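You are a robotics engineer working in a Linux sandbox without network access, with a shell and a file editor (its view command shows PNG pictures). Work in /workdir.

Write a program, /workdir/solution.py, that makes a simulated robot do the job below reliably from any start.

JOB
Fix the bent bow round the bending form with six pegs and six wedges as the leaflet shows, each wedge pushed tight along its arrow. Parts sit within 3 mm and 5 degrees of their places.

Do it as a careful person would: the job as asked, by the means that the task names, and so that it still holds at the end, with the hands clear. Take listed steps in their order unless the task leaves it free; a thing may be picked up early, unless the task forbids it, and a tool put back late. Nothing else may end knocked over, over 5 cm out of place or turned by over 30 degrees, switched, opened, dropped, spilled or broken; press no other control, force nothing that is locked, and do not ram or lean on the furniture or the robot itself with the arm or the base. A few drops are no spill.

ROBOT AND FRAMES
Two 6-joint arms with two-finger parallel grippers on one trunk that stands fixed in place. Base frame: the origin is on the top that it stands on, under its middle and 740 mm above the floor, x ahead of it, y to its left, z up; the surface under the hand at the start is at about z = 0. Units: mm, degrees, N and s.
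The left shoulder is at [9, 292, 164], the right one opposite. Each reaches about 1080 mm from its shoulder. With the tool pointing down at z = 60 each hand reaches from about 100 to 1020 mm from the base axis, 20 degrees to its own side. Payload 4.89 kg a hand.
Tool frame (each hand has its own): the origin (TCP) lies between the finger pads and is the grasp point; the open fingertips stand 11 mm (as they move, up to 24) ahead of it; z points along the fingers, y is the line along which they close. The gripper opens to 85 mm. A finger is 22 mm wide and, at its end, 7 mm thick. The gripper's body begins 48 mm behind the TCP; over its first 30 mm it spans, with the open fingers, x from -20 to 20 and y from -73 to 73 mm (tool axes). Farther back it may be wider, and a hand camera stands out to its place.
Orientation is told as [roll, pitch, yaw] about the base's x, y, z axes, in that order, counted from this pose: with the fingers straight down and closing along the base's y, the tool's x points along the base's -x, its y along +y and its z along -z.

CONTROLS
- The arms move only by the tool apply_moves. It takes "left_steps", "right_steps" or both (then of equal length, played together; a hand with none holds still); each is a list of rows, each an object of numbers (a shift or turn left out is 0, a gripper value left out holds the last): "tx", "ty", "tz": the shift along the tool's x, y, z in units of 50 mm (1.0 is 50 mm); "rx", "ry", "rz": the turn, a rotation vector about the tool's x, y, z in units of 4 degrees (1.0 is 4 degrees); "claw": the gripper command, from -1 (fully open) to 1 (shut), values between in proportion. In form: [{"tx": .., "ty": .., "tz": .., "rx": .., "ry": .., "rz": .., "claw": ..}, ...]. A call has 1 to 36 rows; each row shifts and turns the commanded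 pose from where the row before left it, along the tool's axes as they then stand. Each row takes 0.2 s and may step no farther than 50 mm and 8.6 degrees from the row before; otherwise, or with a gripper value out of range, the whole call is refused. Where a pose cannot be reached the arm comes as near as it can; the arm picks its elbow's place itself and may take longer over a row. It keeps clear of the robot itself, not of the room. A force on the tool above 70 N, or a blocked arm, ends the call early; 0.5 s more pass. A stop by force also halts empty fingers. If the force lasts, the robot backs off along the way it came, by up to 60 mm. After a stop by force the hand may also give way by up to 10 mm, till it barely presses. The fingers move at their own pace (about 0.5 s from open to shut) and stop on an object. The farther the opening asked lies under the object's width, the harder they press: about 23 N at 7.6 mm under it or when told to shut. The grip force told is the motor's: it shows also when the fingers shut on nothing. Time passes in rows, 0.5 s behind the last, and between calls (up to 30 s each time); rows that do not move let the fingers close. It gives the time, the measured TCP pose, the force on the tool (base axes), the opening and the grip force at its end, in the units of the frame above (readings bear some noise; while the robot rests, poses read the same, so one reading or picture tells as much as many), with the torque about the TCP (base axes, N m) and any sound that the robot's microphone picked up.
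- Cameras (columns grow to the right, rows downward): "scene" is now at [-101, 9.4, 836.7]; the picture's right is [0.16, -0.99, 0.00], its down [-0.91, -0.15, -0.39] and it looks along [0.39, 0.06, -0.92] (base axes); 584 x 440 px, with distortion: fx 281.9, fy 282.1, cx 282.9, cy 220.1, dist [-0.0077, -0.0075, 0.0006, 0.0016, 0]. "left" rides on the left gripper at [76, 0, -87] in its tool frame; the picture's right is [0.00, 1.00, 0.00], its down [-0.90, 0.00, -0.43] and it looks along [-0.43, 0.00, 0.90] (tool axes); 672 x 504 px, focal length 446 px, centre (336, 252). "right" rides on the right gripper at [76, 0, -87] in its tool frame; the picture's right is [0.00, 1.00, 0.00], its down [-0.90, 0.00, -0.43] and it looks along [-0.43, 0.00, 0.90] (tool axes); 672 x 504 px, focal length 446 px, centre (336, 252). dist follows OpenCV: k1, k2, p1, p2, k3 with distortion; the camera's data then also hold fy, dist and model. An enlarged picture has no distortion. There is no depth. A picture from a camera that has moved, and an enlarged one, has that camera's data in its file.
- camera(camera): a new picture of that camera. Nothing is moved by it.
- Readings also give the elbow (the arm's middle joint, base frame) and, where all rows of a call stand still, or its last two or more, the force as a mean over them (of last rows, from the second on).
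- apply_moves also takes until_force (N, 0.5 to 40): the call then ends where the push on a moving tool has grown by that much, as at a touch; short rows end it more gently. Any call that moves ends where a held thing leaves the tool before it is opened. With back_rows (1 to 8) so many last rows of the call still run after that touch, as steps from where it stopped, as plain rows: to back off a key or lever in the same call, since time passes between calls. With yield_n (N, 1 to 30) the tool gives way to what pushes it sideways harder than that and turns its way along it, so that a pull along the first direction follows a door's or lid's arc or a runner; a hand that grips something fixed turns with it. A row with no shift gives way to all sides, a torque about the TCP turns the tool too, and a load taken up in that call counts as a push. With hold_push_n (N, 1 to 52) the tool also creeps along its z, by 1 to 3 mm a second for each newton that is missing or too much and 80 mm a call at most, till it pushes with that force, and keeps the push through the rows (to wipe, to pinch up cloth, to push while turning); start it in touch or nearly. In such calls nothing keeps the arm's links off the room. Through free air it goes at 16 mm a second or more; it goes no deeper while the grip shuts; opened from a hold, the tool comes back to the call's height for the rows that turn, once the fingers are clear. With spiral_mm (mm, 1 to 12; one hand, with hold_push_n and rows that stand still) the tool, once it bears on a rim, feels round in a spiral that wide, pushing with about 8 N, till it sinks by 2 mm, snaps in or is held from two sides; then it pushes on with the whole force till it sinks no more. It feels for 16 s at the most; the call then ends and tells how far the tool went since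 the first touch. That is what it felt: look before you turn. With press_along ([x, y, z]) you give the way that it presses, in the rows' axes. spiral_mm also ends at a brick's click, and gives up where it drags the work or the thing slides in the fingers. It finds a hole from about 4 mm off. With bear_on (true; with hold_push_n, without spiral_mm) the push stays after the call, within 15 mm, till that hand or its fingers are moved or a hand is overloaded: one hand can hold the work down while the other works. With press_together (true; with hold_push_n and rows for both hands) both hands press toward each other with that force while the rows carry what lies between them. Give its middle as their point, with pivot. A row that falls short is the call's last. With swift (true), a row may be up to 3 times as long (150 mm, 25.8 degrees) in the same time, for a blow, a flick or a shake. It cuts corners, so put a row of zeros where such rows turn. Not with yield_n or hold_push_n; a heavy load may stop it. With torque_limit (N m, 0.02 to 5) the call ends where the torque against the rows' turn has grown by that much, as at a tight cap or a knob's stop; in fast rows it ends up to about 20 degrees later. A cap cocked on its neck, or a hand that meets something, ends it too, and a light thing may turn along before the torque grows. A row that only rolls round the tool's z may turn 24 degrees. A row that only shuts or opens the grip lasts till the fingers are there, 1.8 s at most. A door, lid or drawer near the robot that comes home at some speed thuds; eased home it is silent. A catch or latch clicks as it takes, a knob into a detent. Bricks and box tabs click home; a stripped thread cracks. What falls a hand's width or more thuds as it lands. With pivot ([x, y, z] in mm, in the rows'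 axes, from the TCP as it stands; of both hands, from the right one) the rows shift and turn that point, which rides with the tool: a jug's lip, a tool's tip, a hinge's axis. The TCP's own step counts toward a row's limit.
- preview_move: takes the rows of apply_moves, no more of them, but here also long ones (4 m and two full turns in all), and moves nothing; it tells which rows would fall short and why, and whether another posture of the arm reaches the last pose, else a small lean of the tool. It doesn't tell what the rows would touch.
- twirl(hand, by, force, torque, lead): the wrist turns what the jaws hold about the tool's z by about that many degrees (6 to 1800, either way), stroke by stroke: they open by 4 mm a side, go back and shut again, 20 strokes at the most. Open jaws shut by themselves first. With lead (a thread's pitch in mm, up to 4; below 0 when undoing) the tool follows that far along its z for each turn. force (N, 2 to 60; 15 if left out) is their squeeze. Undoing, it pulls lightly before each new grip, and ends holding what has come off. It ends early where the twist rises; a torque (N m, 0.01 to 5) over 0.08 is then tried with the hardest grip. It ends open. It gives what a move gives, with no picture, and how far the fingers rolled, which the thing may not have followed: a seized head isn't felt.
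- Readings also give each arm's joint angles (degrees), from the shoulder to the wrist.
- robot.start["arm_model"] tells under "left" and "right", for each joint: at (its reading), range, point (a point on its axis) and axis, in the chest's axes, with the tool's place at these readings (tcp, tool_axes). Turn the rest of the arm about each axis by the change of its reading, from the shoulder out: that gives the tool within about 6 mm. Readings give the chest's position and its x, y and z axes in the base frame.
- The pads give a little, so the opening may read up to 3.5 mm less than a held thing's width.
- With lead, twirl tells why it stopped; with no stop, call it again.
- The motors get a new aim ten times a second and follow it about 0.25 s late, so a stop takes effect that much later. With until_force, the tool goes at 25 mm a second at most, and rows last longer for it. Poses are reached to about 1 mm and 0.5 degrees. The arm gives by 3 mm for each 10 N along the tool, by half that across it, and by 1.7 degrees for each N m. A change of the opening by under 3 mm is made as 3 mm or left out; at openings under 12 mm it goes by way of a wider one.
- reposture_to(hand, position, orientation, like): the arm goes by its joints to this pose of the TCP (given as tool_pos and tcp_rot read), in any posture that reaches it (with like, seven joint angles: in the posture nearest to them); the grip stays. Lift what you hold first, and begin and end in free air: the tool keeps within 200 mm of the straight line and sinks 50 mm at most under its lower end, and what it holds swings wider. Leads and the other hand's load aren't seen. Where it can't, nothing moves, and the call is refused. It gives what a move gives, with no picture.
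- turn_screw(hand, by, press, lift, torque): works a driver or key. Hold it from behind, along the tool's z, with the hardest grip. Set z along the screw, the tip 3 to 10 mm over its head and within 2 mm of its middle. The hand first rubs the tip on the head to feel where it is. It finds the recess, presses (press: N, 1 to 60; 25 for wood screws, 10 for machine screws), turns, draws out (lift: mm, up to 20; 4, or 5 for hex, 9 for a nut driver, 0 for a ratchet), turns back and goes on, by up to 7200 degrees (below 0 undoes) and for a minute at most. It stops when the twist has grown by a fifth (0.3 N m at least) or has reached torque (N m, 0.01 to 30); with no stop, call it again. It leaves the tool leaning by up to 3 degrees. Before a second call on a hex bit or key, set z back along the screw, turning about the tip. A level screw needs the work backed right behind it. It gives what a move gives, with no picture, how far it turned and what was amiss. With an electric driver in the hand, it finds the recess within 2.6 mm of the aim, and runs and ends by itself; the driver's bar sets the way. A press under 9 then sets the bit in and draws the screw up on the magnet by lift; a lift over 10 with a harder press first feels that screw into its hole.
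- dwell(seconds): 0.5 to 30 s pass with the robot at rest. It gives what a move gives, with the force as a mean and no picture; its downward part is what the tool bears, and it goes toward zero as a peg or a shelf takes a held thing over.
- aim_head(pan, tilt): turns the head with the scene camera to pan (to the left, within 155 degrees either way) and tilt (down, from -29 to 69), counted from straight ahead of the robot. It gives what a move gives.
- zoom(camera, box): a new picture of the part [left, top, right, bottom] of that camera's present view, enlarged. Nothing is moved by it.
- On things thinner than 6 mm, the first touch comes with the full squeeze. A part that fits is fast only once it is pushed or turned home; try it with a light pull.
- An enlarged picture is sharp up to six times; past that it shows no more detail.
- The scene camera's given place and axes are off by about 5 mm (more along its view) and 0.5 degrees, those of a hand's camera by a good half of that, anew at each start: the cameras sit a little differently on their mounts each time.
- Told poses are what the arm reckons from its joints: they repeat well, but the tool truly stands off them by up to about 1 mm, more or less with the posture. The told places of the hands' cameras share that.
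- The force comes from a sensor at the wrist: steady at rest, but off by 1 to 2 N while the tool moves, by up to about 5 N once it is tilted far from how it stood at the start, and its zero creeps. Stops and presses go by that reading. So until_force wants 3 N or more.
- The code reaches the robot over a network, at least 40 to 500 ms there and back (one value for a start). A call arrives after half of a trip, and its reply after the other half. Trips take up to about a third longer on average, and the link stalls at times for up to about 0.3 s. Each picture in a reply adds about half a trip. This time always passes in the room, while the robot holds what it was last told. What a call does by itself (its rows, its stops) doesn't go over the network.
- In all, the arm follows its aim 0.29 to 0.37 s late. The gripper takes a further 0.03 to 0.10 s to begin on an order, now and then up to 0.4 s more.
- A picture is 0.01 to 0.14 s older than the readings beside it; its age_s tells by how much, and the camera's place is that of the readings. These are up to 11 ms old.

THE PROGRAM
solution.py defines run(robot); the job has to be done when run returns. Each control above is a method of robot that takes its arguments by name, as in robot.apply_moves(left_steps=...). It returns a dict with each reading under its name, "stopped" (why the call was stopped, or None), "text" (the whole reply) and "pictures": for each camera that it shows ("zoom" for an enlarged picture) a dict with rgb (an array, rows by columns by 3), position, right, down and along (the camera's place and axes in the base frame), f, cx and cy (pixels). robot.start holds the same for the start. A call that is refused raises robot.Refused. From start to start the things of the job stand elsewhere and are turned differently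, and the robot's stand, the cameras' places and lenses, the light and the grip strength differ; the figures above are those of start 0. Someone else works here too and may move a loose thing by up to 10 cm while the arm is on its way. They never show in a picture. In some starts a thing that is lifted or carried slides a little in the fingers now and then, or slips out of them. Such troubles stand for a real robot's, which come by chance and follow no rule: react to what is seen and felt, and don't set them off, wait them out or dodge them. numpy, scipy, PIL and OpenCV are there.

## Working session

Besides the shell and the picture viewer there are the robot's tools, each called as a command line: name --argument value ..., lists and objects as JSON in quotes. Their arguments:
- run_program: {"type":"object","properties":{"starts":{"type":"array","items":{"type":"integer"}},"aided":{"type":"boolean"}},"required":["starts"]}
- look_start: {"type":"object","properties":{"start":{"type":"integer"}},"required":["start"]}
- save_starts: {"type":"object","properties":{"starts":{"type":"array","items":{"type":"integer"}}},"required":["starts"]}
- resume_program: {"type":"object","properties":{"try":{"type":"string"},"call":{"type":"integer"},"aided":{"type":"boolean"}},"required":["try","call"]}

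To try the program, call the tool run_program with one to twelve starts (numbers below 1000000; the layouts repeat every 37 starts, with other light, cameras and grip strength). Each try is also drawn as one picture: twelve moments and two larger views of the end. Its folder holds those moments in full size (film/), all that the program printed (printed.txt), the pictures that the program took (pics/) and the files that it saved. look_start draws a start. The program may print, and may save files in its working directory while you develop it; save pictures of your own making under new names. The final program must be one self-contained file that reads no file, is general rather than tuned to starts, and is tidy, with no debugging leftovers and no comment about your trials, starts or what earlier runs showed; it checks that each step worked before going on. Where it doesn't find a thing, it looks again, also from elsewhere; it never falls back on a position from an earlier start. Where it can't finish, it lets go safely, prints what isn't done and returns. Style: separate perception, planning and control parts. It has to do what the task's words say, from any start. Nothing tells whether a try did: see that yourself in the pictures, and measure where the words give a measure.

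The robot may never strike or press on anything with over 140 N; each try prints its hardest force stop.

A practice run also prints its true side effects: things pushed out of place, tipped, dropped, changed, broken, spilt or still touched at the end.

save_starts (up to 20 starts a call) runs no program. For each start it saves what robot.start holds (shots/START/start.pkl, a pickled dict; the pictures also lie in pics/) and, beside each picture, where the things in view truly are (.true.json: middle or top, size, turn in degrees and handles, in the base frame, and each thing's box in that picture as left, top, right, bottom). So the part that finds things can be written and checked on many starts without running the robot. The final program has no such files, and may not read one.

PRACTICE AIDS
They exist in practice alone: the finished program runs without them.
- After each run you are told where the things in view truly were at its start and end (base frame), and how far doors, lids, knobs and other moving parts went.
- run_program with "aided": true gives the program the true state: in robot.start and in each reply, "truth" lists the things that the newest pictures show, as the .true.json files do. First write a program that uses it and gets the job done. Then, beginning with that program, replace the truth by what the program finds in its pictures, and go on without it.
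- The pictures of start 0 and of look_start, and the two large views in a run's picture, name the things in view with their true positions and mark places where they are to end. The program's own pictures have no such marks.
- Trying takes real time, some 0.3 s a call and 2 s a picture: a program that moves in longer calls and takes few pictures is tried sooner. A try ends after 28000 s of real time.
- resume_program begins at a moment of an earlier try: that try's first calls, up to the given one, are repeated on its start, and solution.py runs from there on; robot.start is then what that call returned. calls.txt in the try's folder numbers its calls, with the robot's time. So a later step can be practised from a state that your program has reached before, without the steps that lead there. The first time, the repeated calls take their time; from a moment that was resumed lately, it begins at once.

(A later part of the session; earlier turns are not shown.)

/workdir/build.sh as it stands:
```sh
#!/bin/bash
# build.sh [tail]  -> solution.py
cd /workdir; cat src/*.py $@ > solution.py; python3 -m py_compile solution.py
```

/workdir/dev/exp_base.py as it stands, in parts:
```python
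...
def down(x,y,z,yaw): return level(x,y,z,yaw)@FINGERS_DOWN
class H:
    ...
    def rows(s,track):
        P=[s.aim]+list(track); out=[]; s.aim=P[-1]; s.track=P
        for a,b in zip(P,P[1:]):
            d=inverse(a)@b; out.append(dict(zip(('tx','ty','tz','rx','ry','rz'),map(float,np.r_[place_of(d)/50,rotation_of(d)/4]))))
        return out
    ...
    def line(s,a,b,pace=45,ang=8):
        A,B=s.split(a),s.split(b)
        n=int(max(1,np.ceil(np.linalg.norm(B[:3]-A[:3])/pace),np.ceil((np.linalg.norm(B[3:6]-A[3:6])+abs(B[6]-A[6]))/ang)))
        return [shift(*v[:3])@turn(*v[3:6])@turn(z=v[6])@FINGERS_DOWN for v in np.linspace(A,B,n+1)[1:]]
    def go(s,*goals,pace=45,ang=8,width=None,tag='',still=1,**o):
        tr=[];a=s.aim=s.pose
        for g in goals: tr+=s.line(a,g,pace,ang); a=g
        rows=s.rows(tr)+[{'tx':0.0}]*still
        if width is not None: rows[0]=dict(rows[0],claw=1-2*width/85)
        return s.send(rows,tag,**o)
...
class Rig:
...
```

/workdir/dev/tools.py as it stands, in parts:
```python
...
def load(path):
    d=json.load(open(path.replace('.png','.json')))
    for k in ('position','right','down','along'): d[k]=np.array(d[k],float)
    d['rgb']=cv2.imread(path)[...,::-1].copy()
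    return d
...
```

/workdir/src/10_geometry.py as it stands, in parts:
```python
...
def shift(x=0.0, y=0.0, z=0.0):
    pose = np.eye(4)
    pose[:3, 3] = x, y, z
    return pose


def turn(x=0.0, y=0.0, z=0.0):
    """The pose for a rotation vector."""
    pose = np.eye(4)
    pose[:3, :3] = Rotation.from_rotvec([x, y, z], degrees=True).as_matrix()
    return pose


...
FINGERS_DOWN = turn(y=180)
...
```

```bash
cd /workdir && cat dev/exp_base.py dev/exp1.py dev/exp2.py dev/exp4.py dev/viz.py dev/layouts.py dev/mont.py dev/t_fit.py
```

```text
# ---------------- experiment helpers
import pickle
np.set_printoptions(suppress=True,precision=2,linewidth=200)
LOG=open('log.txt','w')
def log(*a): print(*a,file=LOG,flush=True)
def say(p): return f"({p[0,3]:.1f},{p[1,3]:.1f},{p[2,3]:.1f}) yaw {yaw_of(p):.1f} tilt {tilt_of(p):.1f}"
def down(x,y,z,yaw): return level(x,y,z,yaw)@FINGERS_DOWN
class H:
    def __init__(s,rig,name,sign):
        s.rig,s.name,s.sign=rig,name,sign; s.mount=np.eye(4); s.base=np.array([60,420.*sign]); s.tc=None; s.aim=s.pose
    def get(s,k): return s.rig.reading[f'{s.name}_{k}']
    @property
    def pose(s):
        T=np.eye(4); T[:3,:3]=Rotation.from_euler('xyz',s.get('tcp_rot'),degrees=True).as_matrix(); return shift(*s.get('tool_pos'))@T@FINGERS_DOWN
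    def rows(s,track):
        P=[s.aim]+list(track); out=[]; s.aim=P[-1]; s.track=P
        for a,b in zip(P,P[1:]):
            d=inverse(a)@b; out.append(dict(zip(('tx','ty','tz','rx','ry','rz'),map(float,np.r_[place_of(d)/50,rotation_of(d)/4]))))
        return out
    def send(s,rows,tag='',**o):
        for i in range(0,len(rows),36):
            r=s.rig.reading=s.rig.robot.apply_moves(**{s.name+'_steps':rows[i:i+36]},**o)
            if r['stopped']: break
        if r['stopped']:
            pts=np.array([place_of(a)+(place_of(b)-place_of(a))*t for a,b in zip(s.track,s.track[1:]) for t in np.linspace(0,1,41)])
            k=np.linalg.norm(pts-place_of(s.pose),axis=1).argmin(); a,b=s.track[k//41],s.track[k//41+1]
            s.aim=a@turn(*rotation_of(inverse(a)@b)*(k%41)/40); s.aim[:3,3]=pts[k]
        extra={k:v for k,v in r.items() if k not in('t','text','truth','stopped','pictures','taken') and not k.startswith(('left','right','chest','head'))}
        log(' ',s.name,tag,say(s.pose@FINGERS_DOWN),'err',place_of(s.pose)-place_of(s.aim),rotation_of(s.pose@inverse(s.aim)),'F',s.get('ft_force'),'T',s.get('ft_torque'),'w',s.get('gripper_width'),s.get('gripper_force'),'t',r['t'],'STOP' if r['stopped'] else '',(r['stopped'] or '')[:75])
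        s.rig.texts.append(r['text'])
        return r['stopped']
    def split(s,p):
        z=p[:3,2]; ax=np.cross([0,0,-1.],z); ang=np.degrees(np.arctan2(np.linalg.norm(ax),-z[2])); lean=unit(ax)*ang
        yaw=yaw_of(inverse(turn(*lean))@p@FINGERS_DOWN); w=carry(p,(0,0,-242))[:2]-s.base
        th=np.degrees(np.arctan2(w[1],w[0])+s.sign*np.arcsin(min(1,134/np.linalg.norm(w))))
        return np.r_[p[:3,3],lean,th+wrap(yaw-th)]
    def line(s,a,b,pace=45,ang=8):
        A,B=s.split(a),s.split(b)
        n=int(max(1,np.ceil(np.linalg.norm(B[:3]-A[:3])/pace),np.ceil((np.linalg.norm(B[3:6]-A[3:6])+abs(B[6]-A[6]))/ang)))
        return [shift(*v[:3])@turn(*v[3:6])@turn(z=v[6])@FINGERS_DOWN for v in np.linspace(A,B,n+1)[1:]]
    def go(s,*goals,pace=45,ang=8,width=None,tag='',still=1,**o):
        tr=[];a=s.aim=s.pose
        for g in goals: tr+=s.line(a,g,pace,ang); a=g
        rows=s.rows(tr)+[{'tx':0.0}]*still
        if width is not None: rows[0]=dict(rows[0],claw=1-2*width/85)
        return s.send(rows,tag,**o)
    def trim(s,g):
        d,a=difference(s.pose,g)
        if d>0.5 or a>0.4: s.go(g,tag='trim',still=0)
    def grip(s,width,n=1): return s.send([{'claw':1-2*width/85}]*n,f'grip {width}')
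    def look(s,tag=''):
        r=s.rig.robot.camera(camera=s.name); pic=r['pictures'][s.name]
        v=View(pic,s.mount,s.pose,s.get('gripper_width')); v.rgb=pic['rgb']
        if s.tc is not None: v.balance(s.tc)
        s.rig.truth=r.get('truth',[]); s.rig.n+=1; v.n=s.rig.n; v.tag=tag
        return v
class Rig:
    def __init__(s,robot):
        s.robot,s.reading=robot,robot.start; s.L,s.R=H(s,'left',1),H(s,'right',-1); s.texts=[]; s.n=0
    def things(s,name): return [t for t in s.truth if name in t['name']]
def snap(view,*fits):
    im=view.rgb.copy()
    for shape,pose in fits:
        p,_=shape.edges(pose,view.eye)
        for u,v in view.pixels(p):
            if abs(u)<5000 and abs(v)<5000: cv2.circle(im,(int(round(u*8)),int(round(v*8))),5,(0,255,0),-1,cv2.LINE_AA,3)
    cv2.imwrite(f'v{view.n:03d}_{view.tag}.png',im[...,::-1])
def calib(h,board):
    views=[]
    for yaw,z,dx,dy in((0,200,0,0),(-50,170,0,0),(-50,260,-40,50),(0,270,-30,0),(50,260,-40,-50),(50,170,0,0)):
        u=circle(np.array(float(yaw)))
        c=carry(board,(10+dx,dy,0))-u*(0.15*z+25)
        h.go(down(c[0],c[1],z,yaw),width=0,tag='cal'); views.append(h.look('cal'))
    h.mount,h.board=calibrate(views,board); h.tc=table_colour(views)
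    log('CAL',h.name,place_of(h.mount),rotation_of(h.mount),say(h.board),h.tc)
def save(rig): pickle.dump({h.name:(h.mount,h.board,h.tc) for h in(rig.L,rig.R)},open('cal.pkl','wb'))
def restore(rig,path):
    for n,v in pickle.load(open(path,'rb')).items():
        h=rig.L if n=='left' else rig.R; h.mount,h.board,h.tc=v
def run(robot):
    try: job(robot)
    except Exception:
        import traceback; print(traceback.format_exc())
def job(robot):
    rig=Rig(robot); L,R=rig.L,rig.R
    v=View(robot.start['pictures']['scene'],np.eye(4))
    board=find_board(v,(350,0),250,np.arange(-20,21,2))
    bow=[t for t in robot.start['truth'] if 'bow' in t['name']][0]
    p=L.pose; L.go(shift(z=340-p[2,3])@p,down(300,100,340,0))
    calib(L,board)
    L.go(down(350,420,260,0),width=85)
    calib(R,L.board)
    save(rig)
    R.go(down(300,-300,260,0))
    h=bow['yaw']+90; c=np.array(bow['centre'])-9.5*circle(np.array(h))
    L.go(down(c[0]-50,c[1],230,0),width=0); v=L.look('bow')
    p,s=sweep(v,BOW,shift(z=10),c,30,5,h+np.arange(-12,13,4)); f=fit_shape(v,BOW,p,(8,8,0,0,0,5),5); snap(v,(BOW,f.pose)); log('bow',say(f.pose),f[1:],bow)
    grasp=shift(BOW_MIDDLE,0,-10+3+FINGERTIP)@turn(z=-90)@FINGERS_DOWN
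    g=f.pose@grasp
    L.go(shift(z=70)@g,width=34); L.trim(shift(z=70)@g); v=L.look('hover'); snap(v,(BOW,f.pose))
    L.go(g,pace=15,until_force=10); L.grip(0,2); v=L.look('held'); snap(v,(BOW,f.pose))
    held=inverse(L.pose)@f.pose
    L.go(shift(z=20)@L.pose,pace=7,still=3); v=L.look('lifted'); snap(v,(BOW,L.pose@held))
    seat=L.board@shift(26)@BOW_SEAT
    hover=shift(z=45)@seat
    L.go(shift(z=90)@g,shift(z=60)@hover@inverse(held),hover@inverse(held),pace=30,still=3); L.trim(hover@inverse(held))
    c=carry(R.board,(-75,0,230)); R.go(down(*c,0),width=0); v=R.look('inhand')
    exp=R.board@inverse(L.board)@L.pose@held
    f=fit_shape(v,BOW,exp,(3,3,3,3,5,3),5,pivot=exp@shift(BOW_MIDDLE)); snap(v,(BOW,f.pose))
    d=inverse(exp@shift(BOW_MIDDLE))@f.pose@shift(BOW_MIDDLE); log('inhand',place_of(d),rotation_of(d),f[1:],rig.things('bow'),say(f.pose))
    held=inverse(L.pose)@L.board@inverse(R.board)@f.pose
    L.go(shift(z=30)@seat@inverse(held),pace=10,still=2); L.trim(shift(z=30)@seat@inverse(held)); v=R.look('low')
    exp=R.board@inverse(L.board)@L.pose@held
    f=fit_shape(v,BOW,exp,(3,3,3,3,5,3),3,pivot=exp@shift(BOW_MIDDLE)); snap(v,(BOW,f.pose)); log('low',say(inverse(R.board)@f.pose),f[1:])
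    L.go(shift(z=-4)@seat@inverse(held),pace=3,until_force=8)
    log('want',say(seat@inverse(held)@FINGERS_DOWN))
    v=R.look('set'); snap(v); log(rig.things('bow'))
    L.grip(24,2); L.go(shift(z=45)@L.pose,pace=15); v=R.look('released')
    f=fit_shape(v,BOW,R.board@shift(26)@BOW_SEAT,(3,3,0,0,0,2),3); snap(v,(BOW,f.pose)); log('released',say(inverse(R.board)@f.pose),f[1:],rig.things('bow'))
    pusher=lambda x,z: L.board@shift(x,0,z+FINGERTIP)@turn(z=-90)@FINGERS_DOWN
    L.go(pusher(114.2+26+7+5,80),width=0); L.go(pusher(114.2+26+7+5,44),pace=10,until_force=6)
    L.go(pusher(114.2+7-6,44),pace=3,until_force=15); log('pushed',say(inverse(L.board)@L.pose))
    L.go(pusher(135,44),pusher(135,120)); v=R.look('home')
    f=fit_shape(v,BOW,R.board@BOW_SEAT,(3,3,0,0,0,2),3); snap(v,(BOW,f.pose)); log('home',say(inverse(R.board)@f.pose),f[1:],rig.things('bow'))
    L.go(down(380,480,260,0))
    open('texts.txt','w').write('\n=====\n'.join(rig.texts))
def run(robot):
    try: job(robot)
    except Exception:
        import traceback; print(traceback.format_exc())
def job(robot):
    rig=Rig(robot); L,R=rig.L,rig.R
    restore(rig,'/workdir/runs/008_start25/cal.pkl')
    for g,pace in((down(420,-280,180,0),45),(down(420,-280,120,0),45),(down(350,-100,120,30),45),(down(350,-100,100,30),10),(down(351,-100,100,30),10),(down(350,-100,100,30),10),(down(450,-290,190,0),20)):
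        R.go(g,pace=pace,still=0,tag='move',width=30)
        for i in range(3): R.send([{'tx':0.}],'wait')
    v=R.look('block')
    p,s=sweep(v,BLOCK,shift(z=13),(522,-292),30,4,np.arange(0,180,4)); f=fit_shape(v,BLOCK,p,(8,8,0,0,0,5),4); snap(v,(BLOCK,f.pose)); log('block',say(f.pose),f[1:],rig.things('block'))
    block=f.pose
    slots=sorted(carry(block,BLOCK_SLOTS).tolist(),key=lambda p:p[0])
    for slot,st in zip(slots,STATIONS):
        peg=shift(slot[0],slot[1],40)
        yaw=wrap(yaw_of(block)*2+180)/2
        g=down(slot[0],slot[1],74-18+FINGERTIP,yaw)
        R.go(shift(z=60)@g,width=30); v=R.look('hover')
        f=fit_shape(v,PEG,peg,(1.5,1.5,0,0,0,0),2,hidden=lambda P:P[:,2]<27); snap(v,(PEG,f.pose)); log('peg',say(f.pose),f[1:],place_of(f.pose)-place_of(peg))
        g=down(*f.pose[:2,3],74-18+FINGERTIP,yaw)
        R.go(g,pace=15,until_force=8); R.grip(0,2); held=inverse(R.pose)@f.pose
        R.go(shift(z=30)@g,pace=10); R.go(shift(z=85)@g,pace=25)
        hole=R.board@st.peg
        y2=wrap(2*yaw_of(R.board@st.frame)+180)/2
        t=down(*hole[:2,3],74-18+FINGERTIP,y2)
        R.go(shift(z=85)@t,shift(z=36)@t,pace=35); v=R.look('inhand')
        exp=R.pose@held; f=fit_shape(v,PEG,exp,(2,0.5,2,0.5,3,0),2,pivot=R.pose@shift(z=15)); snap(v,(PEG,f.pose))
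        foot=carry(f.pose,(0,0,-34)); log('inhand foot',foot,'exp',carry(exp,(0,0,-34)),'hole',place_of(hole),f[1:],tilt_of(f.pose))
        t=shift(*(place_of(hole)-foot)[:2])@shift(z=-36)@R.aim
        R.go(shift(z=28)@t,pace=5)
        R.go(shift(z=-8)@t,pace=3,until_force=12,tag='insert'); v=R.look('in'); snap(v); log([p for p in rig.things('peg') if np.hypot(*(np.array(p['centre'][:2])-hole[:2,3]))<10])
        R.go(shift(z=-8)@R.aim,pace=1,until_force=12,tag='more'); v=R.look('in2'); log([p for p in rig.things('peg') if np.hypot(*(np.array(p['centre'][:2])-hole[:2,3]))<10])
        R.grip(30,2); R.go(shift(z=30)@t,pace=15); R.grip(0,2); R.go(shift(z=22)@t); R.go(shift(z=0)@t,pace=2,until_force=28,tag='press')
        R.go(shift(z=80)@t); v=R.look('done'); snap(v,(PEG,hole)); log([p for p in rig.things('peg') if np.hypot(*(np.array(p['centre'][:2])-hole[:2,3]))<10])
    open('texts.txt','w').write('\n=====\n'.join(rig.texts))
def run(robot):
    try: job(robot)
    except Exception:
        import traceback; print(traceback.format_exc())
def job(robot):
    rig=Rig(robot); L,R=rig.L,rig.R
    restore(rig,'/workdir/runs/008_start25/cal.pkl')
    W=[(386,-223,88),(374,-409,-2),(347,-334,10),(262,-185,175),(181,-105,120),(175,-212,41)]
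    B=R.board; TB=level(352.3,44.9,0,0)
    def state(st,p,B=B):
        q=inverse(B@st.frame)@p; c=carry(q,(30,st.side*2,0)); return f"adv {c[0]:.1f} gap {-st.side*c[1]:.1f} swing {st.side*yaw_of(q)-WEDGE_TAPER:.1f}"
    def near(st): return [(state(st,level(*t['centre'],t['yaw']),TB),t['centre'],t['tilt']) for t in rig.things('wedge') if np.hypot(*(np.array(t['centre'][:2])-carry(B,st.hole)[:2]))<45]
    rec=[]
    for w,st in list(zip(W,STATIONS))[:5]:
        log('=====',st.name)
        grasp=shift(-30,st.side*9,-11+7+FINGERTIP)@turn(z=-st.side*WEDGE_TAPER)@shift(-1,-st.side*9,0)@turn(x=180)
        p=level(w[0],w[1],11,w[2]); g=p@grasp
        R.go(shift(z=110)@g,shift(z=70)@g,width=32); v=R.look('hover')
        f=fit_shape(v,WEDGE,p,(3,3,0,0,0,3),3)
        g=f.pose@grasp
        R.go(shift(z=25)@g,still=0); R.go(g,pace=5,until_force=6); R.grip(0,1); held=inverse(R.pose)@f.pose
        swing=21 if st.on_leg else 13
        target=B@st.wedge_at(0,2.2,swing)
        t=target@inverse(held)
        R.go(shift(z=100)@g,shift(z=70)@t,shift(z=50)@t,pace=35); v=R.look('inhand')
        exp=R.pose@held; f=fit_shape(v,WEDGE,exp,(2,1,1,1,3,3),2,pivot=R.pose@shift(z=15))
        d=inverse(exp)@f.pose; log('inhand',place_of(d),rotation_of(d),f[1:],near(st)); held=inverse(R.pose)@f.pose
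        flat=inverse(level(*place_of(f.pose),yaw_of(f.pose)))@R.pose; t=target@flat
        R.go(shift(z=30)@t,still=0); R.trim(shift(z=30)@t)
        R.go(shift(z=-4)@t,pace=4,until_force=6,tag='set')
        R.grip(22,1); R.go(shift(z=30)@R.pose,pace=10)
        push=shift(-30-11,-st.side*(7 if st.on_leg else 2),-11+5+FINGERTIP)@turn(x=180)
        s0=target@shift(-4)@push
        R.go(shift(z=30)@s0,width=0); R.go(s0,pace=5,until_force=6)
        e=0 if st.on_leg else -1.4
        path=[(0,2.2,swing),(8,1.2,10 if st.on_leg else 5),(14,0.9,4 if st.on_leg else 1),(20,0.5,e),(24,0.3,e)]
        R.go(*[B@st.wedge_at(*q)@push for q in path],pace=3,ang=3,until_force=12,still=0,tag='lead')
        R.trim(B@st.wedge_at(*path[-1])@push)
        way=(B@st.frame)[:3,0]
        for k in range(9 if st.name in('left leg','left shoulder','right leg') else 7):
            rows=[dict(zip(('tx','ty','tz'),map(float,R.pose[:3,:3].T@way/50)))]+[{'tx':0.}]*2
            r=rig.reading=robot.apply_moves(right_steps=rows)
            v=R.look('step'); p=R.pose@inverse(push); p=level(*p[:2,3],41,yaw_of(p)); f=fit_shape(v,WEDGE,p,(3,1,0,0,0,2),2)
            rec.append((st.name,k,v.rgb,v.pose,v.tool,rig.truth))
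            log('step',k,'F %.1f'%(-np.dot(R.get('ft_force'),way)),R.get('ft_force'),'tool',state(st,p)[:8],'fit',state(st,f.pose),round(float(f.support),2),near(st))
        snap(v,(WEDGE,f.pose))
        b=R.pose@shift(-4); R.go(b,shift(z=70)@b,pace=20); v=R.look('left'); log('left',near(st))
    R.go(down(*carry(B,(-20,0,260)),0)); v=R.look('end'); snap(v)
    for st in STATIONS: log(st.name,near(st))
    pickle.dump(rec,open('rec.pkl','wb'))
import sys; sys.path.insert(0,'/workdir'); sys.path.insert(0,'/workdir/dev')
import numpy as np, cv2
from solution import *
from tools import load
np.set_printoptions(suppress=True,precision=2,linewidth=200)
def tool_of(pic):
    told=View(pic,np.eye(4)).told
    c,s=np.cos(np.radians(25.4)),np.sin(np.radians(25.4))
    M=np.eye(4); M[:3,0]=(0,1,0); M[:3,1]=(-c,0,-s); M[:3,2]=(-s,0,c); M[:3,3]=(76.4,0,-87)
    return told@inverse(M)
def draw(im,view,shape,pose,k=1,col=(0,255,0)):
    for cr,cc in((False,col),(True,(255,255,0))):
        p,_=shape.edges(pose,view.eye,cr)
        for u,v in view.pixels(p):
            if abs(u)<5000 and abs(v)<5000: cv2.circle(im,(int(round(((u+.5)*k-.5)*8)),int(round(((v+.5)*k-.5)*8))),6,cc,-1,cv2.LINE_AA,3)
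def say(p): return f"({p[0,3]:.1f},{p[1,3]:.1f},{p[2,3]:.1f}) yaw {yaw_of(p):.1f} tilt {tilt_of(p):.1f}"
from viz import *
import json,glob,pickle
def truth(s):
    out=[]
    for f in sorted(glob.glob(f'shots/{s}/pics/*.true.json')):
        for t in json.load(open(f))['things']:
            if not any(o['name']==t['name'] and o['centre']==t['centre'] for o in out): out.append(t)
    return out
if __name__=='__main__':
  for s in range(37):
    T=truth(s); st=pickle.load(open(f'shots/{s}/start.pkl','rb')); v=View(st['pictures']['scene'],np.eye(4))
    b=find_board(v,(350,0),250,np.arange(-20,21,2))
    line=f"{s:2d} B({b[0,3]:.0f},{b[1,3]:.0f}) "
    for t in T:
        if 'bow' in t['name']:
            h=t['yaw']+90; c=np.array(t['centre'][:2])+97.7*circle(np.array(h))[:2]
            line+=f"bow({t['centre'][0]:.0f},{t['centre'][1]:.0f},h{wrap(h):.0f}) r={np.hypot(c[0]-60,c[1]-420):.0f} "
    line+='W:'+' '.join(f"({t['centre'][0]:.0f},{t['centre'][1]:.0f}){'*' if np.hypot(t['centre'][0]-60,t['centre'][1]+420)<270 else ''}{'m' if np.hypot(*t['centre'][:2])<160 else ''}" for t in T if 'wedge' in t['name'])
    print(line)
import cv2,numpy as np,sys
# usage: mont.py out cols rot scale files...
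out,cols,rot,sc=sys.argv[1],int(sys.argv[2]),int(sys.argv[3]),float(sys.argv[4])
ims=[cv2.imread(f) for f in sys.argv[5:]]
ims=[cv2.rotate(i,cv2.ROTATE_180) if rot else i for i in ims]
H=max(i.shape[0] for i in ims);W=max(i.shape[1] for i in ims)
o=[]
for i,f in zip(ims,sys.argv[5:]):
    c=np.zeros((H,W,3),np.uint8); c[:i.shape[0],:i.shape[1]]=i
    c=cv2.resize(c,None,fx=sc,fy=sc,interpolation=cv2.INTER_AREA)
    cv2.putText(c,f.split('/')[-1],(3,14),0,0.45,(0,255,255),1); o.append(c)
while len(o)%cols: o.append(np.zeros_like(o[0]))
cv2.imwrite(out,np.vstack([np.hstack(o[r:r+cols]) for r in range(0,len(o),cols)]))
from viz import *
import pickle,time
M=pickle.load(open('dev/ba.pkl','rb'))[0]
outs=[]
def V(n,side):
    pic=load(f'runs/005_start0/pics/{n}_{side}.png'); v=View(pic,step_pose(M[side]),tool_of(pic),85); v.balance(table_colour([v])); return v,pic['rgb'].copy()
for n in('018','020'):
    v,im=V(n,'left'); t=time.time()
    p,s=sweep(v,BOW,shift(z=10),(350,410),60,5,np.arange(0,360,4)); t1=time.time()
    f=fit_shape(v,BOW,p,(8,8,0,0,0,5),5); print(n,say(p),round(s,2),say(f.pose),f[1:],carry(f.pose,(9.5,0,0)),colour_share(v,BOW,f.pose),round(t1-t,2),round(time.time()-t1,2))
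    draw(im,v,BOW,f.pose); outs.append(im)
W=[(35,-287,-110),(294,-237,-19),(582,-257,-153),(583,-368,63),(164,-78,24),(190,-370,0)]
for n in('022','026','030','033','037','039','041'):
    v,im=V(n,'right')
    for w in W:
        if not v.shows(np.array([w[0],w[1],11.])): continue
        t=time.time()
        p,s=sweep(v,WEDGE,shift(z=11),(w[0]+5,w[1]-7),20,2,np.arange(0,360,8)); t1=time.time()
        f=fit_shape(v,WEDGE,p,(4,4,0,0,0,8),3); print(n,w,say(p),round(s,2),say(f.pose),np.round(f[1:],2),round(colour_share(v,WEDGE,f.pose),2),round(t1-t,2),round(time.time()-t1,2))
        draw(im,v,WEDGE,f.pose)
    if n in('030','033','041','037'):
        p,s=sweep(v,BLOCK,shift(z=13),(440,-240),40,4,np.arange(0,180,4))
        f=fit_shape(v,BLOCK,p,(8,8,0,0,0,5),4); print(n,'block',say(p),round(s,2),say(f.pose),f[1:],colour_share(v,BLOCK,f.pose))
        draw(im,v,BLOCK,f.pose)
        for sl in BLOCK_SLOTS:
            g=fit_shape(v,PEG,shift(*carry(f.pose,sl)[:2],40),(1.5,1.5,0,0,0,0),2); print('   peg',say(g.pose),np.round(g[1:],2),round(colour_share(v,PEG,g.pose),2))
            draw(im,v,PEG,g.pose)
    outs.append(im)
cv2.imwrite('dev/a.png',np.vstack([np.hstack(outs[i:i+3]) for i in(0,3,6)])[...,::-1])
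```

```bash
cd /workdir && python3 dev/layouts.py; ls shots/0 shots/0/pics; cat shots/0/pics/000_scene.true.json | head -c 3000
```

```text
 0 B(334,48) bow(321,430,h-163) r=169 W:(35,-287)* (294,-237) (582,-257) (583,-368) (164,-78)
 1 B(360,48) bow(340,397,h-100) r=289 W:(400,-449) (524,-440) (282,-297)* (327,-211) (181,-231)* (257,-201)
 2 B(352,44) bow(305,459,h-57) r=301 W:(371,-180) (213,-65) (125,-138) (331,-384) (357,-256) (90,-244)*
 3 B(340,52) bow(317,449,h-170) r=161 W:(373,-195) (168,-22) (277,-228) (328,-301) (660,-295)
 4 B(352,86) bow(358,451,h16) r=396 W:(221,-248)* (271,-154) (108,-62)m (207,-349)* (168,-142) (505,-341)
 5 B(356,-74) bow(367,299,h11) r=416 W:(262,-428)* (578,-318) (149,-242)* (565,-508) (251,-259)*
 6 B(345,49) bow(329,440,h-110) r=246 W:(465,-393) (124,-108) (316,-411)* (240,-187) (288,-270) (552,-335)
 7 B(357,54) bow(314,415,h-30) r=343 W:(162,-195)* (315,-405)* (457,-406) (144,-26)m (299,-219) (583,-240)
 8 B(351,-58) bow(249,259,h175) r=178 W:(286,-330)* (464,-490) (674,-349) (157,-240)* (232,-525)*
 9 B(292,102) bow(432,464,h-43) r=444 W:(181,-223)* (248,-123) (273,-260)* (535,-271) (78,-57)m (247,-347)*
10 B(306,97) bow(321,478,h-49) r=325 W:(251,-160) (527,-226) (255,-361)* (128,-132) (262,-246)* (366,-388)
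11 B(350,58) bow(406,431,h-122) r=303 W:(235,-317)* (290,-174) (521,-370) (286,-236) (583,-262) (176,-173)
12 B(363,46) bow(335,451,h-115) r=241 W:(255,-300)* (260,-419)* (400,-388) (594,-271)
13 B(345,48) bow(288,401,h-147) r=163 W:(286,-208) (363,-350) (188,-182) (197,-271)* (376,-223)
14 B(348,49) bow(346,435,h28) r=377 W:(284,-227) (358,-350) (199,-182) (144,39)m (303,-431)* (167,-20)
15 B(346,42) bow(326,449,h136) r=218 W:(176,-117) (272,-219) (285,-320)* (143,-204)* (365,-382) (438,-205)
16 B(350,102) bow(260,467,h-88) r=210 W:(214,-113) (286,-171) (495,-246) (516,-366) (150,-163)
17 B(354,-68) bow(276,312,h39) r=296 W:(338,-566) (177,-174) (414,-512) (286,-284)* (342,-344)
18 B(296,-4) bow(312,332,h167) r=170 W:(273,-343)* (114,-181)* (336,-249) (229,-291)* (195,-219)*
19 B(291,1) bow(339,335,h-164) r=216 W:(88,-208)* (376,-470) (86,-86)m (624,-319)
20 B(346,43) bow(408,396,h-72) r=396 W:(309,-195) (222,-254)* (123,-35)m (503,-435) (235,-366)* (520,-350)
21 B(360,42) bow(359,375,h101) r=285 W:(90,-91)m (313,-384)* (447,-456) (581,-335) (298,-241)
22 B(356,-18) bow(397,355,h174) r=246 W:(638,-310) (265,-286)* (242,-199) (492,-476) (158,-125)
23 B(351,50) bow(372,429,h-179) r=214 W:(196,-201)* (75,-275)* (251,-346)* (293,-212) (101,-15)m (387,-320)
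24 B(357,-4) bow(249,371,h-170) r=114 W:(192,-141) (360,-459) (255,-223) (140,-283)*
25 B(340,49) bow(469,449,h131) r=360 W:(386,-223) (374,-409) (181,-105) (262,-185) (347,-334) (175,-212)*
26 B(352,54) bow(298,418,h-101) r=240 W:(321,-187) (389,-259) (455,-432) (229,-354)* (165,-213)* (239,-441)*
27 B(300,96) bow(261,425,h-71) r=249 W:(279,-355)* (188,-148) (497,-364) (280,-96) (61,-190)* (552,-206)
28 B(352,52) bow(320,456,h-146) r=180 W:(421,-344) (92,-169)* (164,-263)* (271,-204) (242,-257)*
29 B(357,-52) bow(279,260,h-80) r=348 W:(389,-430) (353,-328) (123,-191)* (426,-544)
30 B(348,46) bow(330,428,h-49) r=341 W:(125,-267)* (377,-488) (312,-244) (232,-262)* (297,-151) (138,-169)*
31 B(350,54) bow(392,398,h-180) r=235 W:(145,24)m (160,-137) (227,-172) (554,-335) (256,-419)* (361,-391)
32 B(334,49) bow(345,408,h-59) r=349 W:(283,-304)* (306,-211) (368,-335) (336,-406) (71,-251)* (128,-137)
33 B(351,46) bow(409,465,h-77) r=374 W:(338,-270) (262,-296)* (363,-334) (285,-426)* (243,-166)
34 B(238,96) bow(407,476,h79) r=396 W:(148,-185)* (241,-403)* (41,-250)* (217,-141) (260,-157) (239,-316)*
35 B(352,44) bow(468,453,h132) r=359 W:(274,-409)* (309,-262) (386,-160) (165,-6) (99,-210)* (252,-161)
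36 B(345,44) bow(381,467,h-33) r=403 W:(88,-254)* (288,-291)* (304,-184) (157,-56) (308,-377)*
shots/0:
pics
start.pkl

shots/0/pics:
000_left.json
000_left.png
000_left.true.json
000_right.json
000_right.png
000_right.true.json
000_scene.json
000_scene.png
000_scene.true.json
{"time_s": 0.0, "things": [{"name": "bent oak bow", "centre": [321.0, 430.0, 10.0], "size": [228.0, 209.0, 20.0], "yaw": 107.0, "tilt": 0, "foot_top_z": [0.0, 20.0], "box": [172, 157, 213, 218]}, {"name": "walnut peg", "centre": [414.0, -212.0, 40.0], "size": [16.0, 16.0, 68.0], "yaw": -72.0, "tilt": 0, "foot_top_z": [6.0, 74.0], "box": [370, 179, 379, 191]}, {"name": "cherry wedge", "centre": [35.0, -287.0, 11.0], "size": [60.0, 18.0, 22.0], "yaw": -110.0, "tilt": 0, "foot_top_z": [0.0, 22.0], "box": [382, 302, 405, 317]}, {"name": "walnut peg", "centre": [429.0, -260.0, 40.0], "size": [16.0, 16.0, 68.0], "yaw": -72.0, "tilt": 0, "foot_top_z": [6.0, 74.0], "box": [385, 176, 395, 188]}, {"name": "cherry wedge", "centre": [294.0, -237.0, 11.0], "size": [60.0, 18.0, 22.0], "yaw": -19.0, "tilt": 0, "foot_top_z": [0.0, 22.0], "box": [372, 215, 383, 234]}, {"name": "walnut peg", "centre": [444.0, -307.0, 40.0], "size": [16.0, 16.0, 68.0], "yaw": -72.0, "tilt": 0, "foot_top_z": [6.0, 74.0], "box": [399, 174, 410, 187]}, {"name": "cherry wedge", "centre": [582.0, -257.0, 11.0], "size": [60.0, 18.0, 22.0], "yaw": -153.0, "tilt": 0, "foot_top_z": [0.0, 22.0], "box": [378, 143, 391, 160]}, {"name": "walnut peg", "centre": [462.0, -197.0, 40.0], "size": [16.0, 16.0, 68.0], "yaw": -72.0, "tilt": 0, "foot_top_z": [6.0, 74.0], "box": [366, 166, 375, 178]}, {"name": "cherry wedge", "centre": [583.0, -368.0, 11.0], "size": [60.0, 18.0, 22.0], "yaw": 63.0, "tilt": 0, "foot_top_z": [0.0, 22.0], "box": [408, 150, 427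, 163]}, {"name": "walnut peg", "centre": [477.0, -245.0, 40.0], "size": [16.0, 16.0, 68.0], "yaw": -72.0, "tilt": 0, "foot_top_z": [6.0, 74.0], "box": [380, 163, 391, 176]}, {"name": "cherry wedge", "centre": [164.0, -78.0, 11.0], "size": [60.0, 18.0, 22.0], "yaw": 24.0, "tilt": 0, "foot_top_z": [0.0, 22.0], "box": [321, 245, 331, 266]}, {"name": "walnut peg", "centre": [492.0, -292.0, 40.0], "size": [16.0, 16.0, 68.0], "yaw": -72.0, "tilt": 0, "foot_top_z": [6.0, 74.0], "box": [395, 162, 405, 174]}, {"name": "leaflet", "centre": [622.0, 72.0, 133.0], "size": [420.0, 193.0, 265.0], "yaw": -91.0, "tilt": 0, "foot_top_z": [0.0, 265.0], "box": [235, 50, 374, 162]}, {"name": "peg block", "centre": [453.0, -252.0, 13.0], "size": [145.0, 95.0, 26.0], "yaw": -72.0, "tilt": 0, "foot_top_z": [0.0, 26.0], "box": [359, 167, 410, 199]}]}
```

View /workdir/start0/pics/000_scene.png

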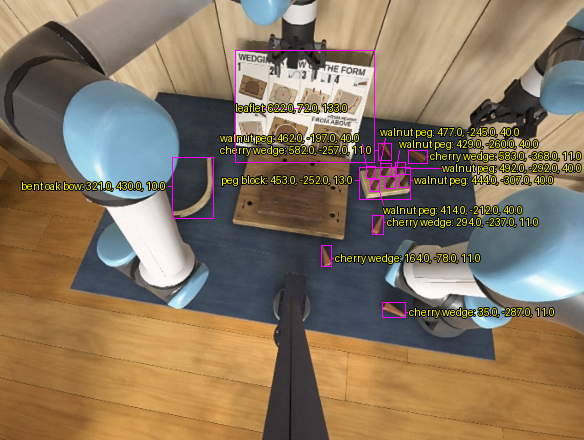

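```bash
cd /workdir && python3 - <<'E'
import pickle,numpy as np,json,glob
np.set_printoptions(suppress=True,precision=1,linewidth=200)
st=pickle.load(open('shots/0/start.pkl','rb'))
print([k for k in st])
for side in('left','right'):
    m=st['arm_model'][side]
    for k,v in m.items():
        if isinstance(v,list) and isinstance(v[0],dict):
            for j in v: print(side,j)
        else: print(side,k,v)
for s in range(0,37,3):
    st=pickle.load(open(f'shots/{s}/start.pkl','rb'))
    T=json.load(open(f'shots/{s}/pics/000_scene.true.json'))['things']
    print(s,st['left_tool_pos'],st['left_tcp_rot'],st['right_tool_pos'],st['right_tcp_rot'],[ (t['centre'],t['yaw']) for t in T if t['name'] in('leaflet','peg block')], [v for k,v in st.items() if 'head' in k], np.round(st['pictures']['scene']['position']))
E
cat dev/tools.py | head -20; ls runs; grep -h -i "row" runs/00[4-7]*/printed.txt | cut -c1-260 | sort | uniq | head -12
```

```text
['stopped', 'text', 't', 'left_tool_pos', 'left_tcp_rot', 'left_ft_force', 'left_ft_torque', 'left_gripper_width', 'left_gripper_force', 'left_joint angles', 'left_elbow', 'right_tool_pos', 'right_tcp_rot', 'right_ft_force', 'right_ft_torque', 'right_gripper_width', 'right_gripper_force', 'right_joint angles', 'right_elbow', 'chest position', 'chest axes', 'head pan, tilt', 'pictures', 'arm_model']
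left at [21.68, 12.89, 0.0, 81.11, 93.94, 90.03, 21.69]
left range [[-170.0, 170.0], [-95.0, 112.0], [0.0, 0.0], [2.0, 164.0], [-66.0, 273.0], [-170.0, 170.0], [-175.0, 175.0]]
left point [[60.0, 420.0, 0.0], [9.0, 291.8, 0.0], [9.0, 291.8, 0.0], [145.5, 378.5, 414.3], [508.9, 234.0, 387.0], [462.0, 116.0, 387.0], [554.9, 79.1, 286.9]]
left axis [[0.0, 0.0, -1.0], [0.3694, 0.9293, 0.0], [0.0, 0.0, 0.0], [0.3694, 0.9293, 0.0], [-0.3694, -0.9293, 0.0], [0.9293, -0.3694, -0.001], [0.0008, -0.0008, 1.0]]
left slides [False, False, False, False, False, False, False]
left tcp [554.8, 79.3, 144.8]
left tool_axes [[-1.0, -0.0002, 0.0008], [-0.0002, 1.0, 0.0008], [-0.0008, 0.0008, -1.0]]
right at [-21.37, -13.59, 0.0, 112.71, 99.26, 90.05, -21.55]
right range [[-170.0, 170.0], [-95.0, 112.0], [0.0, 0.0], [2.0, 164.0], [-66.0, 273.0], [-170.0, 170.0], [-175.0, 175.0]]
right point [[60.0, -420.0, 0.0], [110.3, -291.5, 0.0], [110.3, -291.5, 0.0], [-30.4, -377.1, 413.1], [330.0, -518.1, 351.0], [376.3, -399.9, 351.0], [469.6, -436.5, 251.3]]
right axis [[0.0, 0.0, 1.0], [0.3644, 0.9312, 0.0], [0.0, 0.0, 0.0], [0.3644, 0.9312, 0.0], [-0.3644, -0.9312, 0.0], [-0.9312, 0.3644, -0.0026], [0.002, -0.0018, -1.0]]
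right slides [False, False, False, False, False, False, False]
right tcp [469.9, -436.8, 109.2]
right tool_axes [[-1.0, -0.0032, -0.002], [-0.0032, 1.0, -0.0018], [0.002, -0.0018, -1.0]]
0 [554.7, 79.6, 309.1] [0.0, 0.0, 0.0] [470.1, -436.6, 273.3] [-0.1, -0.1, 0.2] [([622.0, 72.0, 133.0], -91.0), ([453.0, -252.0, 13.0], -72.0)] [[9.2, 66.9]] [-101.    9.  837.]
3 [553.6, 90.1, 347.8] [0.0, 0.0, 0.0] [606.9, -468.3, 261.7] [0.0, 0.0, 0.0] [([640.0, 54.0, 133.0], -88.0), ([520.0, -255.0, 13.0], -91.0)] [[8.4, 60.2]] [-93.  10. 844.]
6 [561.1, -11.3, 335.1] [0.0, -0.1, 0.1] [535.5, -454.3, 343.0] [0.0, 0.0, 0.0] [([639.0, 96.0, 133.0], -88.0), ([397.0, -268.0, 13.0], -88.0)] [[9.4, 65.3]] [-99.  10. 838.]
9 [545.0, 132.7, 329.5] [-0.1, 0.0, 0.0] [574.6, -401.0, 298.5] [0.0, -0.1, 0.0] [([587.0, 30.0, 133.0], -88.0), ([408.0, -220.0, 13.0], -83.0)] [[11.6, 62.3]] [-96.  13. 842.]
12 [466.3, 90.4, 364.5] [0.0, 0.0, 0.1] [497.2, -410.2, 293.4] [-0.1, 0.0, 0.1] [([431.0, -257.0, 13.0], -111.0), ([622.0, 16.0, 133.0], -89.0)] [[8.6, 64.6]] [-98.   9. 839.]
15 [547.3, 124.7, 346.1] [0.0, -0.1, 0.1] [586.0, -439.3, 284.2] [0.1, 0.0, 0.0] [([643.0, 51.0, 133.0], -89.0), ([547.0, -275.0, 13.0], -99.0)] [[10.1, 63.9]] [-97.  11. 840.]
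18 [559.1, 45.4, 363.2] [0.0, 0.0, 0.0] [488.5, -434.7, 321.1] [0.0, 0.0, 0.1] [([590.0, -2.0, 133.0], -90.0), ([478.0, -320.0, 13.0], -112.0)] [[-4.1, 63.6]] [-96.  -5. 840.]
21 [616.6, 63.0, 261.3] [0.0, 0.0, 0.0] [604.8, -493.5, 258.1] [0.1, 0.0, 0.0] [([647.0, 17.0, 133.0], -91.0), ([465.0, -231.0, 13.0], -88.0)] [[3.9, 65.7]] [-99.   4. 838.]
24 [386.7, -28.4, 353.7] [0.0, 0.1, 0.0] [538.8, -599.9, 288.5] [0.0, -0.1, 0.0] [([649.0, -25.0, 133.0], -91.0), ([442.0, -309.0, 13.0], -101.0)] [[1.6, 65.0]] [-98.   2. 839.]
27 [544.3, 134.1, 350.2] [0.0, -0.1, 0.0] [543.1, -326.8, 340.9] [-0.1, 0.0, 0.1] [([588.0, 68.0, 133.0], -90.0), ([353.0, -211.0, 13.0], -73.0)] [[9.7, 62.0]] [-95.  11. 842.]
30 [545.5, 130.8, 363.4] [0.0, 0.0, 0.0] [507.7, -334.3, 365.5] [0.0, 0.0, 0.0] [([632.0, 139.0, 133.0], -88.0), ([480.0, -283.0, 13.0], -87.0)] [[4.2, 61.6]] [-94.   5. 843.]
33 [635.2, 139.9, 265.1] [0.0, 0.1, 0.2] [541.0, -396.4, 287.6] [-0.1, 0.0, 0.1] [([637.0, 36.0, 133.0], -88.0), ([470.0, -285.0, 13.0], -76.0)] [[2.5, 62.8]] [-95.   3. 841.]
36 [561.1, -0.2, 328.6] [0.0, 0.0, 0.0] [492.5, -519.9, 337.3] [0.0, 0.0, 0.0] [([645.0, 79.0, 133.0], -88.0), ([464.0, -268.0, 13.0], -97.0)] [[5.4, 65.3]] [-98.   6. 838.]
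import numpy as np, cv2, json
def load(path):
    d=json.load(open(path.replace('.png','.json')))
    for k in ('position','right','down','along'): d[k]=np.array(d[k],float)
    d['rgb']=cv2.imread(path)[...,::-1].copy()
    return d
def proj(p,P):
    d=np.asarray(P,float)-p['position']; z=d@p['along']
    return np.stack([p['cx']+p['f']*(d@p['right'])/z,p['cy']+p.get('fy',p['f'])*(d@p['down'])/z],-1)
def ray(p,uv):
    uv=np.asarray(uv,float)
    return p['along']+((uv[...,:1]-p['cx'])/p['f'])*p['right']+((uv[...,1:]-p['cy'])/p.get('fy',p['f']))*p['down']
def onplane(p,uv,z):
    r=ray(p,uv); return p['position']+r*((z-p['position'][2])/r[...,2:])
def ortho(p,z,x0,x1,y0,y1,res):
    xs=np.arange(x1,x0,-res); ys=np.arange(y1,y0,-res)
    X,Y=np.meshgrid(xs,ys,indexing='ij')
    uv=proj(p,np.stack([X,Y,np.full_like(X,z)],-1)).astype(np.float32)
    return cv2.remap(p['rgb'],uv[...,0],uv[...,1],cv2.INTER_CUBIC)
def tri(ps,uvs):
002_start1
004_start0
005_start0
006_start0
007_start0
008_start25
009_start25
010_start25
011_start25
['t: 105.0', 'left_tool_pos: [450.3, 449.7, 300.0]', 'left_tcp_rot: [0.3, 0.1, 0.0]'] stopped in row 13 (right hand): the force on the tool changed by as much as was asked; the commanded pose now lies on the row's line, as far along as the tool got
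['t: 112.9', 'left_tool_pos: [450.3, 449.7, 300.0]', 'left_tcp_rot: [0.3, 0.1, 0.0]'] stopped in row 13 (right hand): the force on the tool changed by as much as was asked; the commanded pose now lies on the row's line, as far along as the tool got
['t: 32.0', 'left_tool_pos: [350.3, 39.9, 78.3]', 'left_tcp_rot: [-0.1, -0.2, -0.5]'] stopped in row 13 (left hand): the force on the tool changed by as much as was asked; the commanded pose now lies on the row's line, as far along as the tool got
['t: 39.7', 'left_tool_pos: [330.8, 170.5, 53.8]', 'left_tcp_rot: [0.0, 0.2, 0.0]'] stopped in row 14 (left hand): the force on the tool changed by as much as was asked; the commanded pose now lies on the row's line, as far along as the tool got
['t: 47.8', 'left_tool_pos: [169.9, 59.5, 24.1]', 'left_tcp_rot: [-0.1, -0.2, 0.1]'] stopped in row 13 (left hand): the force on the tool changed by as much as was asked; the commanded pose now lies on the row's line, as far along as the tool got
['t: 97.5', 'left_tool_pos: [450.4, 449.6, 300.0]', 'left_tcp_rot: [0.3, 0.1, 0.0]'] stopped in row 13 (right hand): the force on the tool changed by as much as was asked; the commanded pose now lies on the row's line, as far along as the tool got
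left want [170  60  10] [0, 0, 0] got [169.9, 59.5, 24.1] [-0.1, -0.2, 0.1] F [0.0, 0.6, 0.9] w 0.0 stop stopped in row 13 (left hand): the force on the tool changed by as much as was asked; the commanded pose now lies on the row's line, as far along as the to
left want [330 170  45] [0, 0, 0] got [330.8, 170.5, 53.8] [0.0, 0.2, 0.0] F [-0.1, 0.7, 0.8] w 0.0 stop stopped in row 14 (left hand): the force on the tool changed by as much as was asked; the commanded pose now lies on the row's line, as far along as the to
left want [350  40  70] [0, 0, 0] got [350.3, 39.9, 78.3] [-0.1, -0.2, -0.5] F [0.1, 1.2, 1.4] w 0.0 stop stopped in row 13 (left hand): the force on the tool changed by as much as was asked; the commanded pose now lies on the row's line, as far along as the t
right want [170  60  10] [0, 0, 0] got [169.5, 59.4, 24.4] [-0.2, 0.1, 0.0] F [-0.2, 0.4, 0.7] w 0.0 stop stopped in row 13 (right hand): the force on the tool changed by as much as was asked; the commanded pose now lies on the row's line, as far along as the 
right want [330 170  45] [0, 0, 0] got [330.5, 170.2, 54.6] [0.1, -0.1, 0.0] F [0.3, -0.1, 0.8] w 0.0 stop stopped in row 13 (right hand): the force on the tool changed by as much as was asked; the commanded pose now lies on the row's line, as far along as the
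right want [350  40  70] [0, 0, 0] got [350.3, 39.6, 78.7] [-0.2, -0.2, -0.1] F [0.0, -0.1, 1.1] w 0.0 stop stopped in row 13 (right hand): the force on the tool changed by as much as was asked; the commanded pose now lies on the row's line, as far along as th
```

```bash
cd /workdir && cat > dev/exp5.py <<'E'
def run(robot):
    try: job(robot)
    except Exception:
        import traceback; print(traceback.format_exc())
def job(robot):
    rig=Rig(robot); L,R=rig.L,rig.R
    p=L.pose; L.go(shift(z=340-p[2,3])@p,down(330,560,300,0))
    R.go(down(460,-300,260,0),width=32)
    out=[]
    def pv(h,track,tag):
        h.aim=h.pose; rows=h.rows(track)
        try: r=robot.preview_move(**{h.name+'_steps':rows})
        except robot.Refused as e: r={'text':'REFUSED '+str(e)}
        out.append((h.name,tag,track,{k:v for k,v in r.items() if k not in('truth','pictures')}))
    for z in(24,100,180,260):
      for yaw in(-150,-90,0,90,140):
        for lean in((0,0),(0,30),(0,-30),(30,0),(-30,0),(0,50)):
            if z in(100,260) and lean!=(0,0): continue
            P=lambda r,z: shift(60+r*np.cos(0.3),-420+r*np.sin(0.3),z)@turn(*lean)@turn(z=yaw)@FINGERS_DOWN
            tr=R.line(R.pose,P(420,200),pace=500,ang=40)+[P(r,z) for r in np.arange(380,90,-10)]
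            pv(R,tr,(z,yaw,lean))
    # near the mast
    for z in(24,120,220):
      for yaw in(0,90,180,-60):
        for y in(0,-100):
          tr=R.line(R.pose,down(300,y,z,yaw),pace=500,ang=40)+[down(x,y,z,yaw) for x in np.arange(280,-10,-10)]
          pv(R,tr,('mast',z,yaw,y))
    # left hand near the right base
    R.go(down(300,-750,300,-60),down(60,-860,300,-100))
    L.go(down(400,250,300,0),down(330,-100,300,-60),width=32)
    v=robot.camera(camera='scene')
    for z in(24,120):
      for yaw in(-200,-140,-80,-20,40):
        for x in(40,130):
          tr=L.line(L.pose,down(250,-150,z,yaw),pace=500,ang=40)+[down(x,y,z,yaw) for y in np.arange(-150,-420,-10)]
          pv(L,tr,('base',z,yaw,x))
    pickle.dump((out,R.pose),open('pv.pkl','wb'))
E
./build.sh dev/exp_base.py dev/exp5.py
```

```text
(no output)
```

run_program --starts '[25]' --aided true

```text
start 25: the program ran to its end; ended at 25 s after 119 calls; force stops 0; side effects: none; picture: runs/012_start25/film.png
truly, at the start (base frame, mm): bent oak bow middle [469.0, 449.0, 10.0], turned 41.0 degrees; walnut peg middle [490.0, -246.0, 40.0], turned -82.0 degrees; cherry wedge middle [386.0, -223.0, 11.0], turned 88.0 degrees; walnut peg middle [497.0, -296.0, 40.0], turned -82.0 degrees; cherry wedge middle [374.0, -409.0, 11.0], turned -2.0 degrees; walnut peg middle [505.0, -345.0, 40.0], turned -82.0 degrees; cherry wedge middle [181.0, -105.0, 11.0], turned 120.0 degrees; walnut peg middle [540.0, -239.0, 40.0], turned -82.0 degrees; cherry wedge middle [262.0, -185.0, 11.0], turned 175.0 degrees; walnut peg middle [547.0, -288.0, 40.0], turned -82.0 degrees; cherry wedge middle [347.0, -334.0, 11.0], turned 10.0 degrees; walnut peg middle [554.0, -338.0, 40.0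], turned -82.0 degrees; cherry wedge middle [175.0, -212.0, 11.0], turned 41.0 degrees; leaflet middle [619.0, 55.0, 133.0], turned -89.0 degrees; peg block middle [522.0, -292.0, 13.0], turned -82.0 degrees
truly, at the end (base frame, mm): bent oak bow middle [469.0, 449.0, 10.0], turned 41.0 degrees; walnut peg middle [490.0, -246.0, 40.0], turned -82.0 degrees; cherry wedge middle [386.0, -223.0, 11.0], turned 88.0 degrees; walnut peg middle [497.0, -296.0, 40.0], turned -82.0 degrees; cherry wedge middle [374.0, -409.0, 11.0], turned -2.0 degrees; walnut peg middle [505.0, -345.0, 40.0], turned -82.0 degrees; cherry wedge middle [181.0, -105.0, 11.0], turned 120.0 degrees; walnut peg middle [540.0, -239.0, 40.0], turned -82.0 degrees; cherry wedge middle [262.0, -185.0, 11.0], turned 175.0 degrees; walnut peg middle [547.0, -288.0, 40.0], turned -82.0 degrees; cherry wedge middle [347.0, -334.0, 11.0], turned 10.0 degrees; walnut peg middle [554.0, -338.0, 40.0], turned -82.0 degrees; cherry wedge middle [175.0, -212.0, 11.0], turned 41.0 degrees; leaflet middle [619.0, 55.0, 133.0], turned -89.0 degrees; peg block middle [522.0, -292.0, 13.0], turned -82.0 degrees
```

```bash
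cd /workdir && cat runs/012_start25/printed.txt | tail -5; python3 - <<'E'
import pickle,numpy as np,re
out,_=pickle.load(open('runs/012_start25/pv.pkl','rb'))
print(out[0][3].keys()); print(out[0][3]['text'][:1500]); print(out[-1][3]['text'][:900])
print({k:(v if k!='text' else '') for k,v in out[0][3].items() if not k.startswith(('left','right','chest'))})
E
```

```text
dict_keys(['stopped', 'text', 'right hand would fall short'])
right hand would fall short: row 19, 20, 21, 22, 23, 24, 25, 26, 27, 28, 29, 30, 31, 32, 33 (row 19: the arm would meet the robot's body; short by 13.0 mm and 0.0 degrees; no clear posture reaches the last pose from here)
left hand would fall short: row 18, 19, 20, 21, 22, 23, 24, 25, 26, 27, 28, 29, 30 (row 18: the arm would meet the other arm; short by 10.0 mm and 0.0 degrees; no clear posture reaches the last pose from here)
{'stopped': None, 'text': ''}
```

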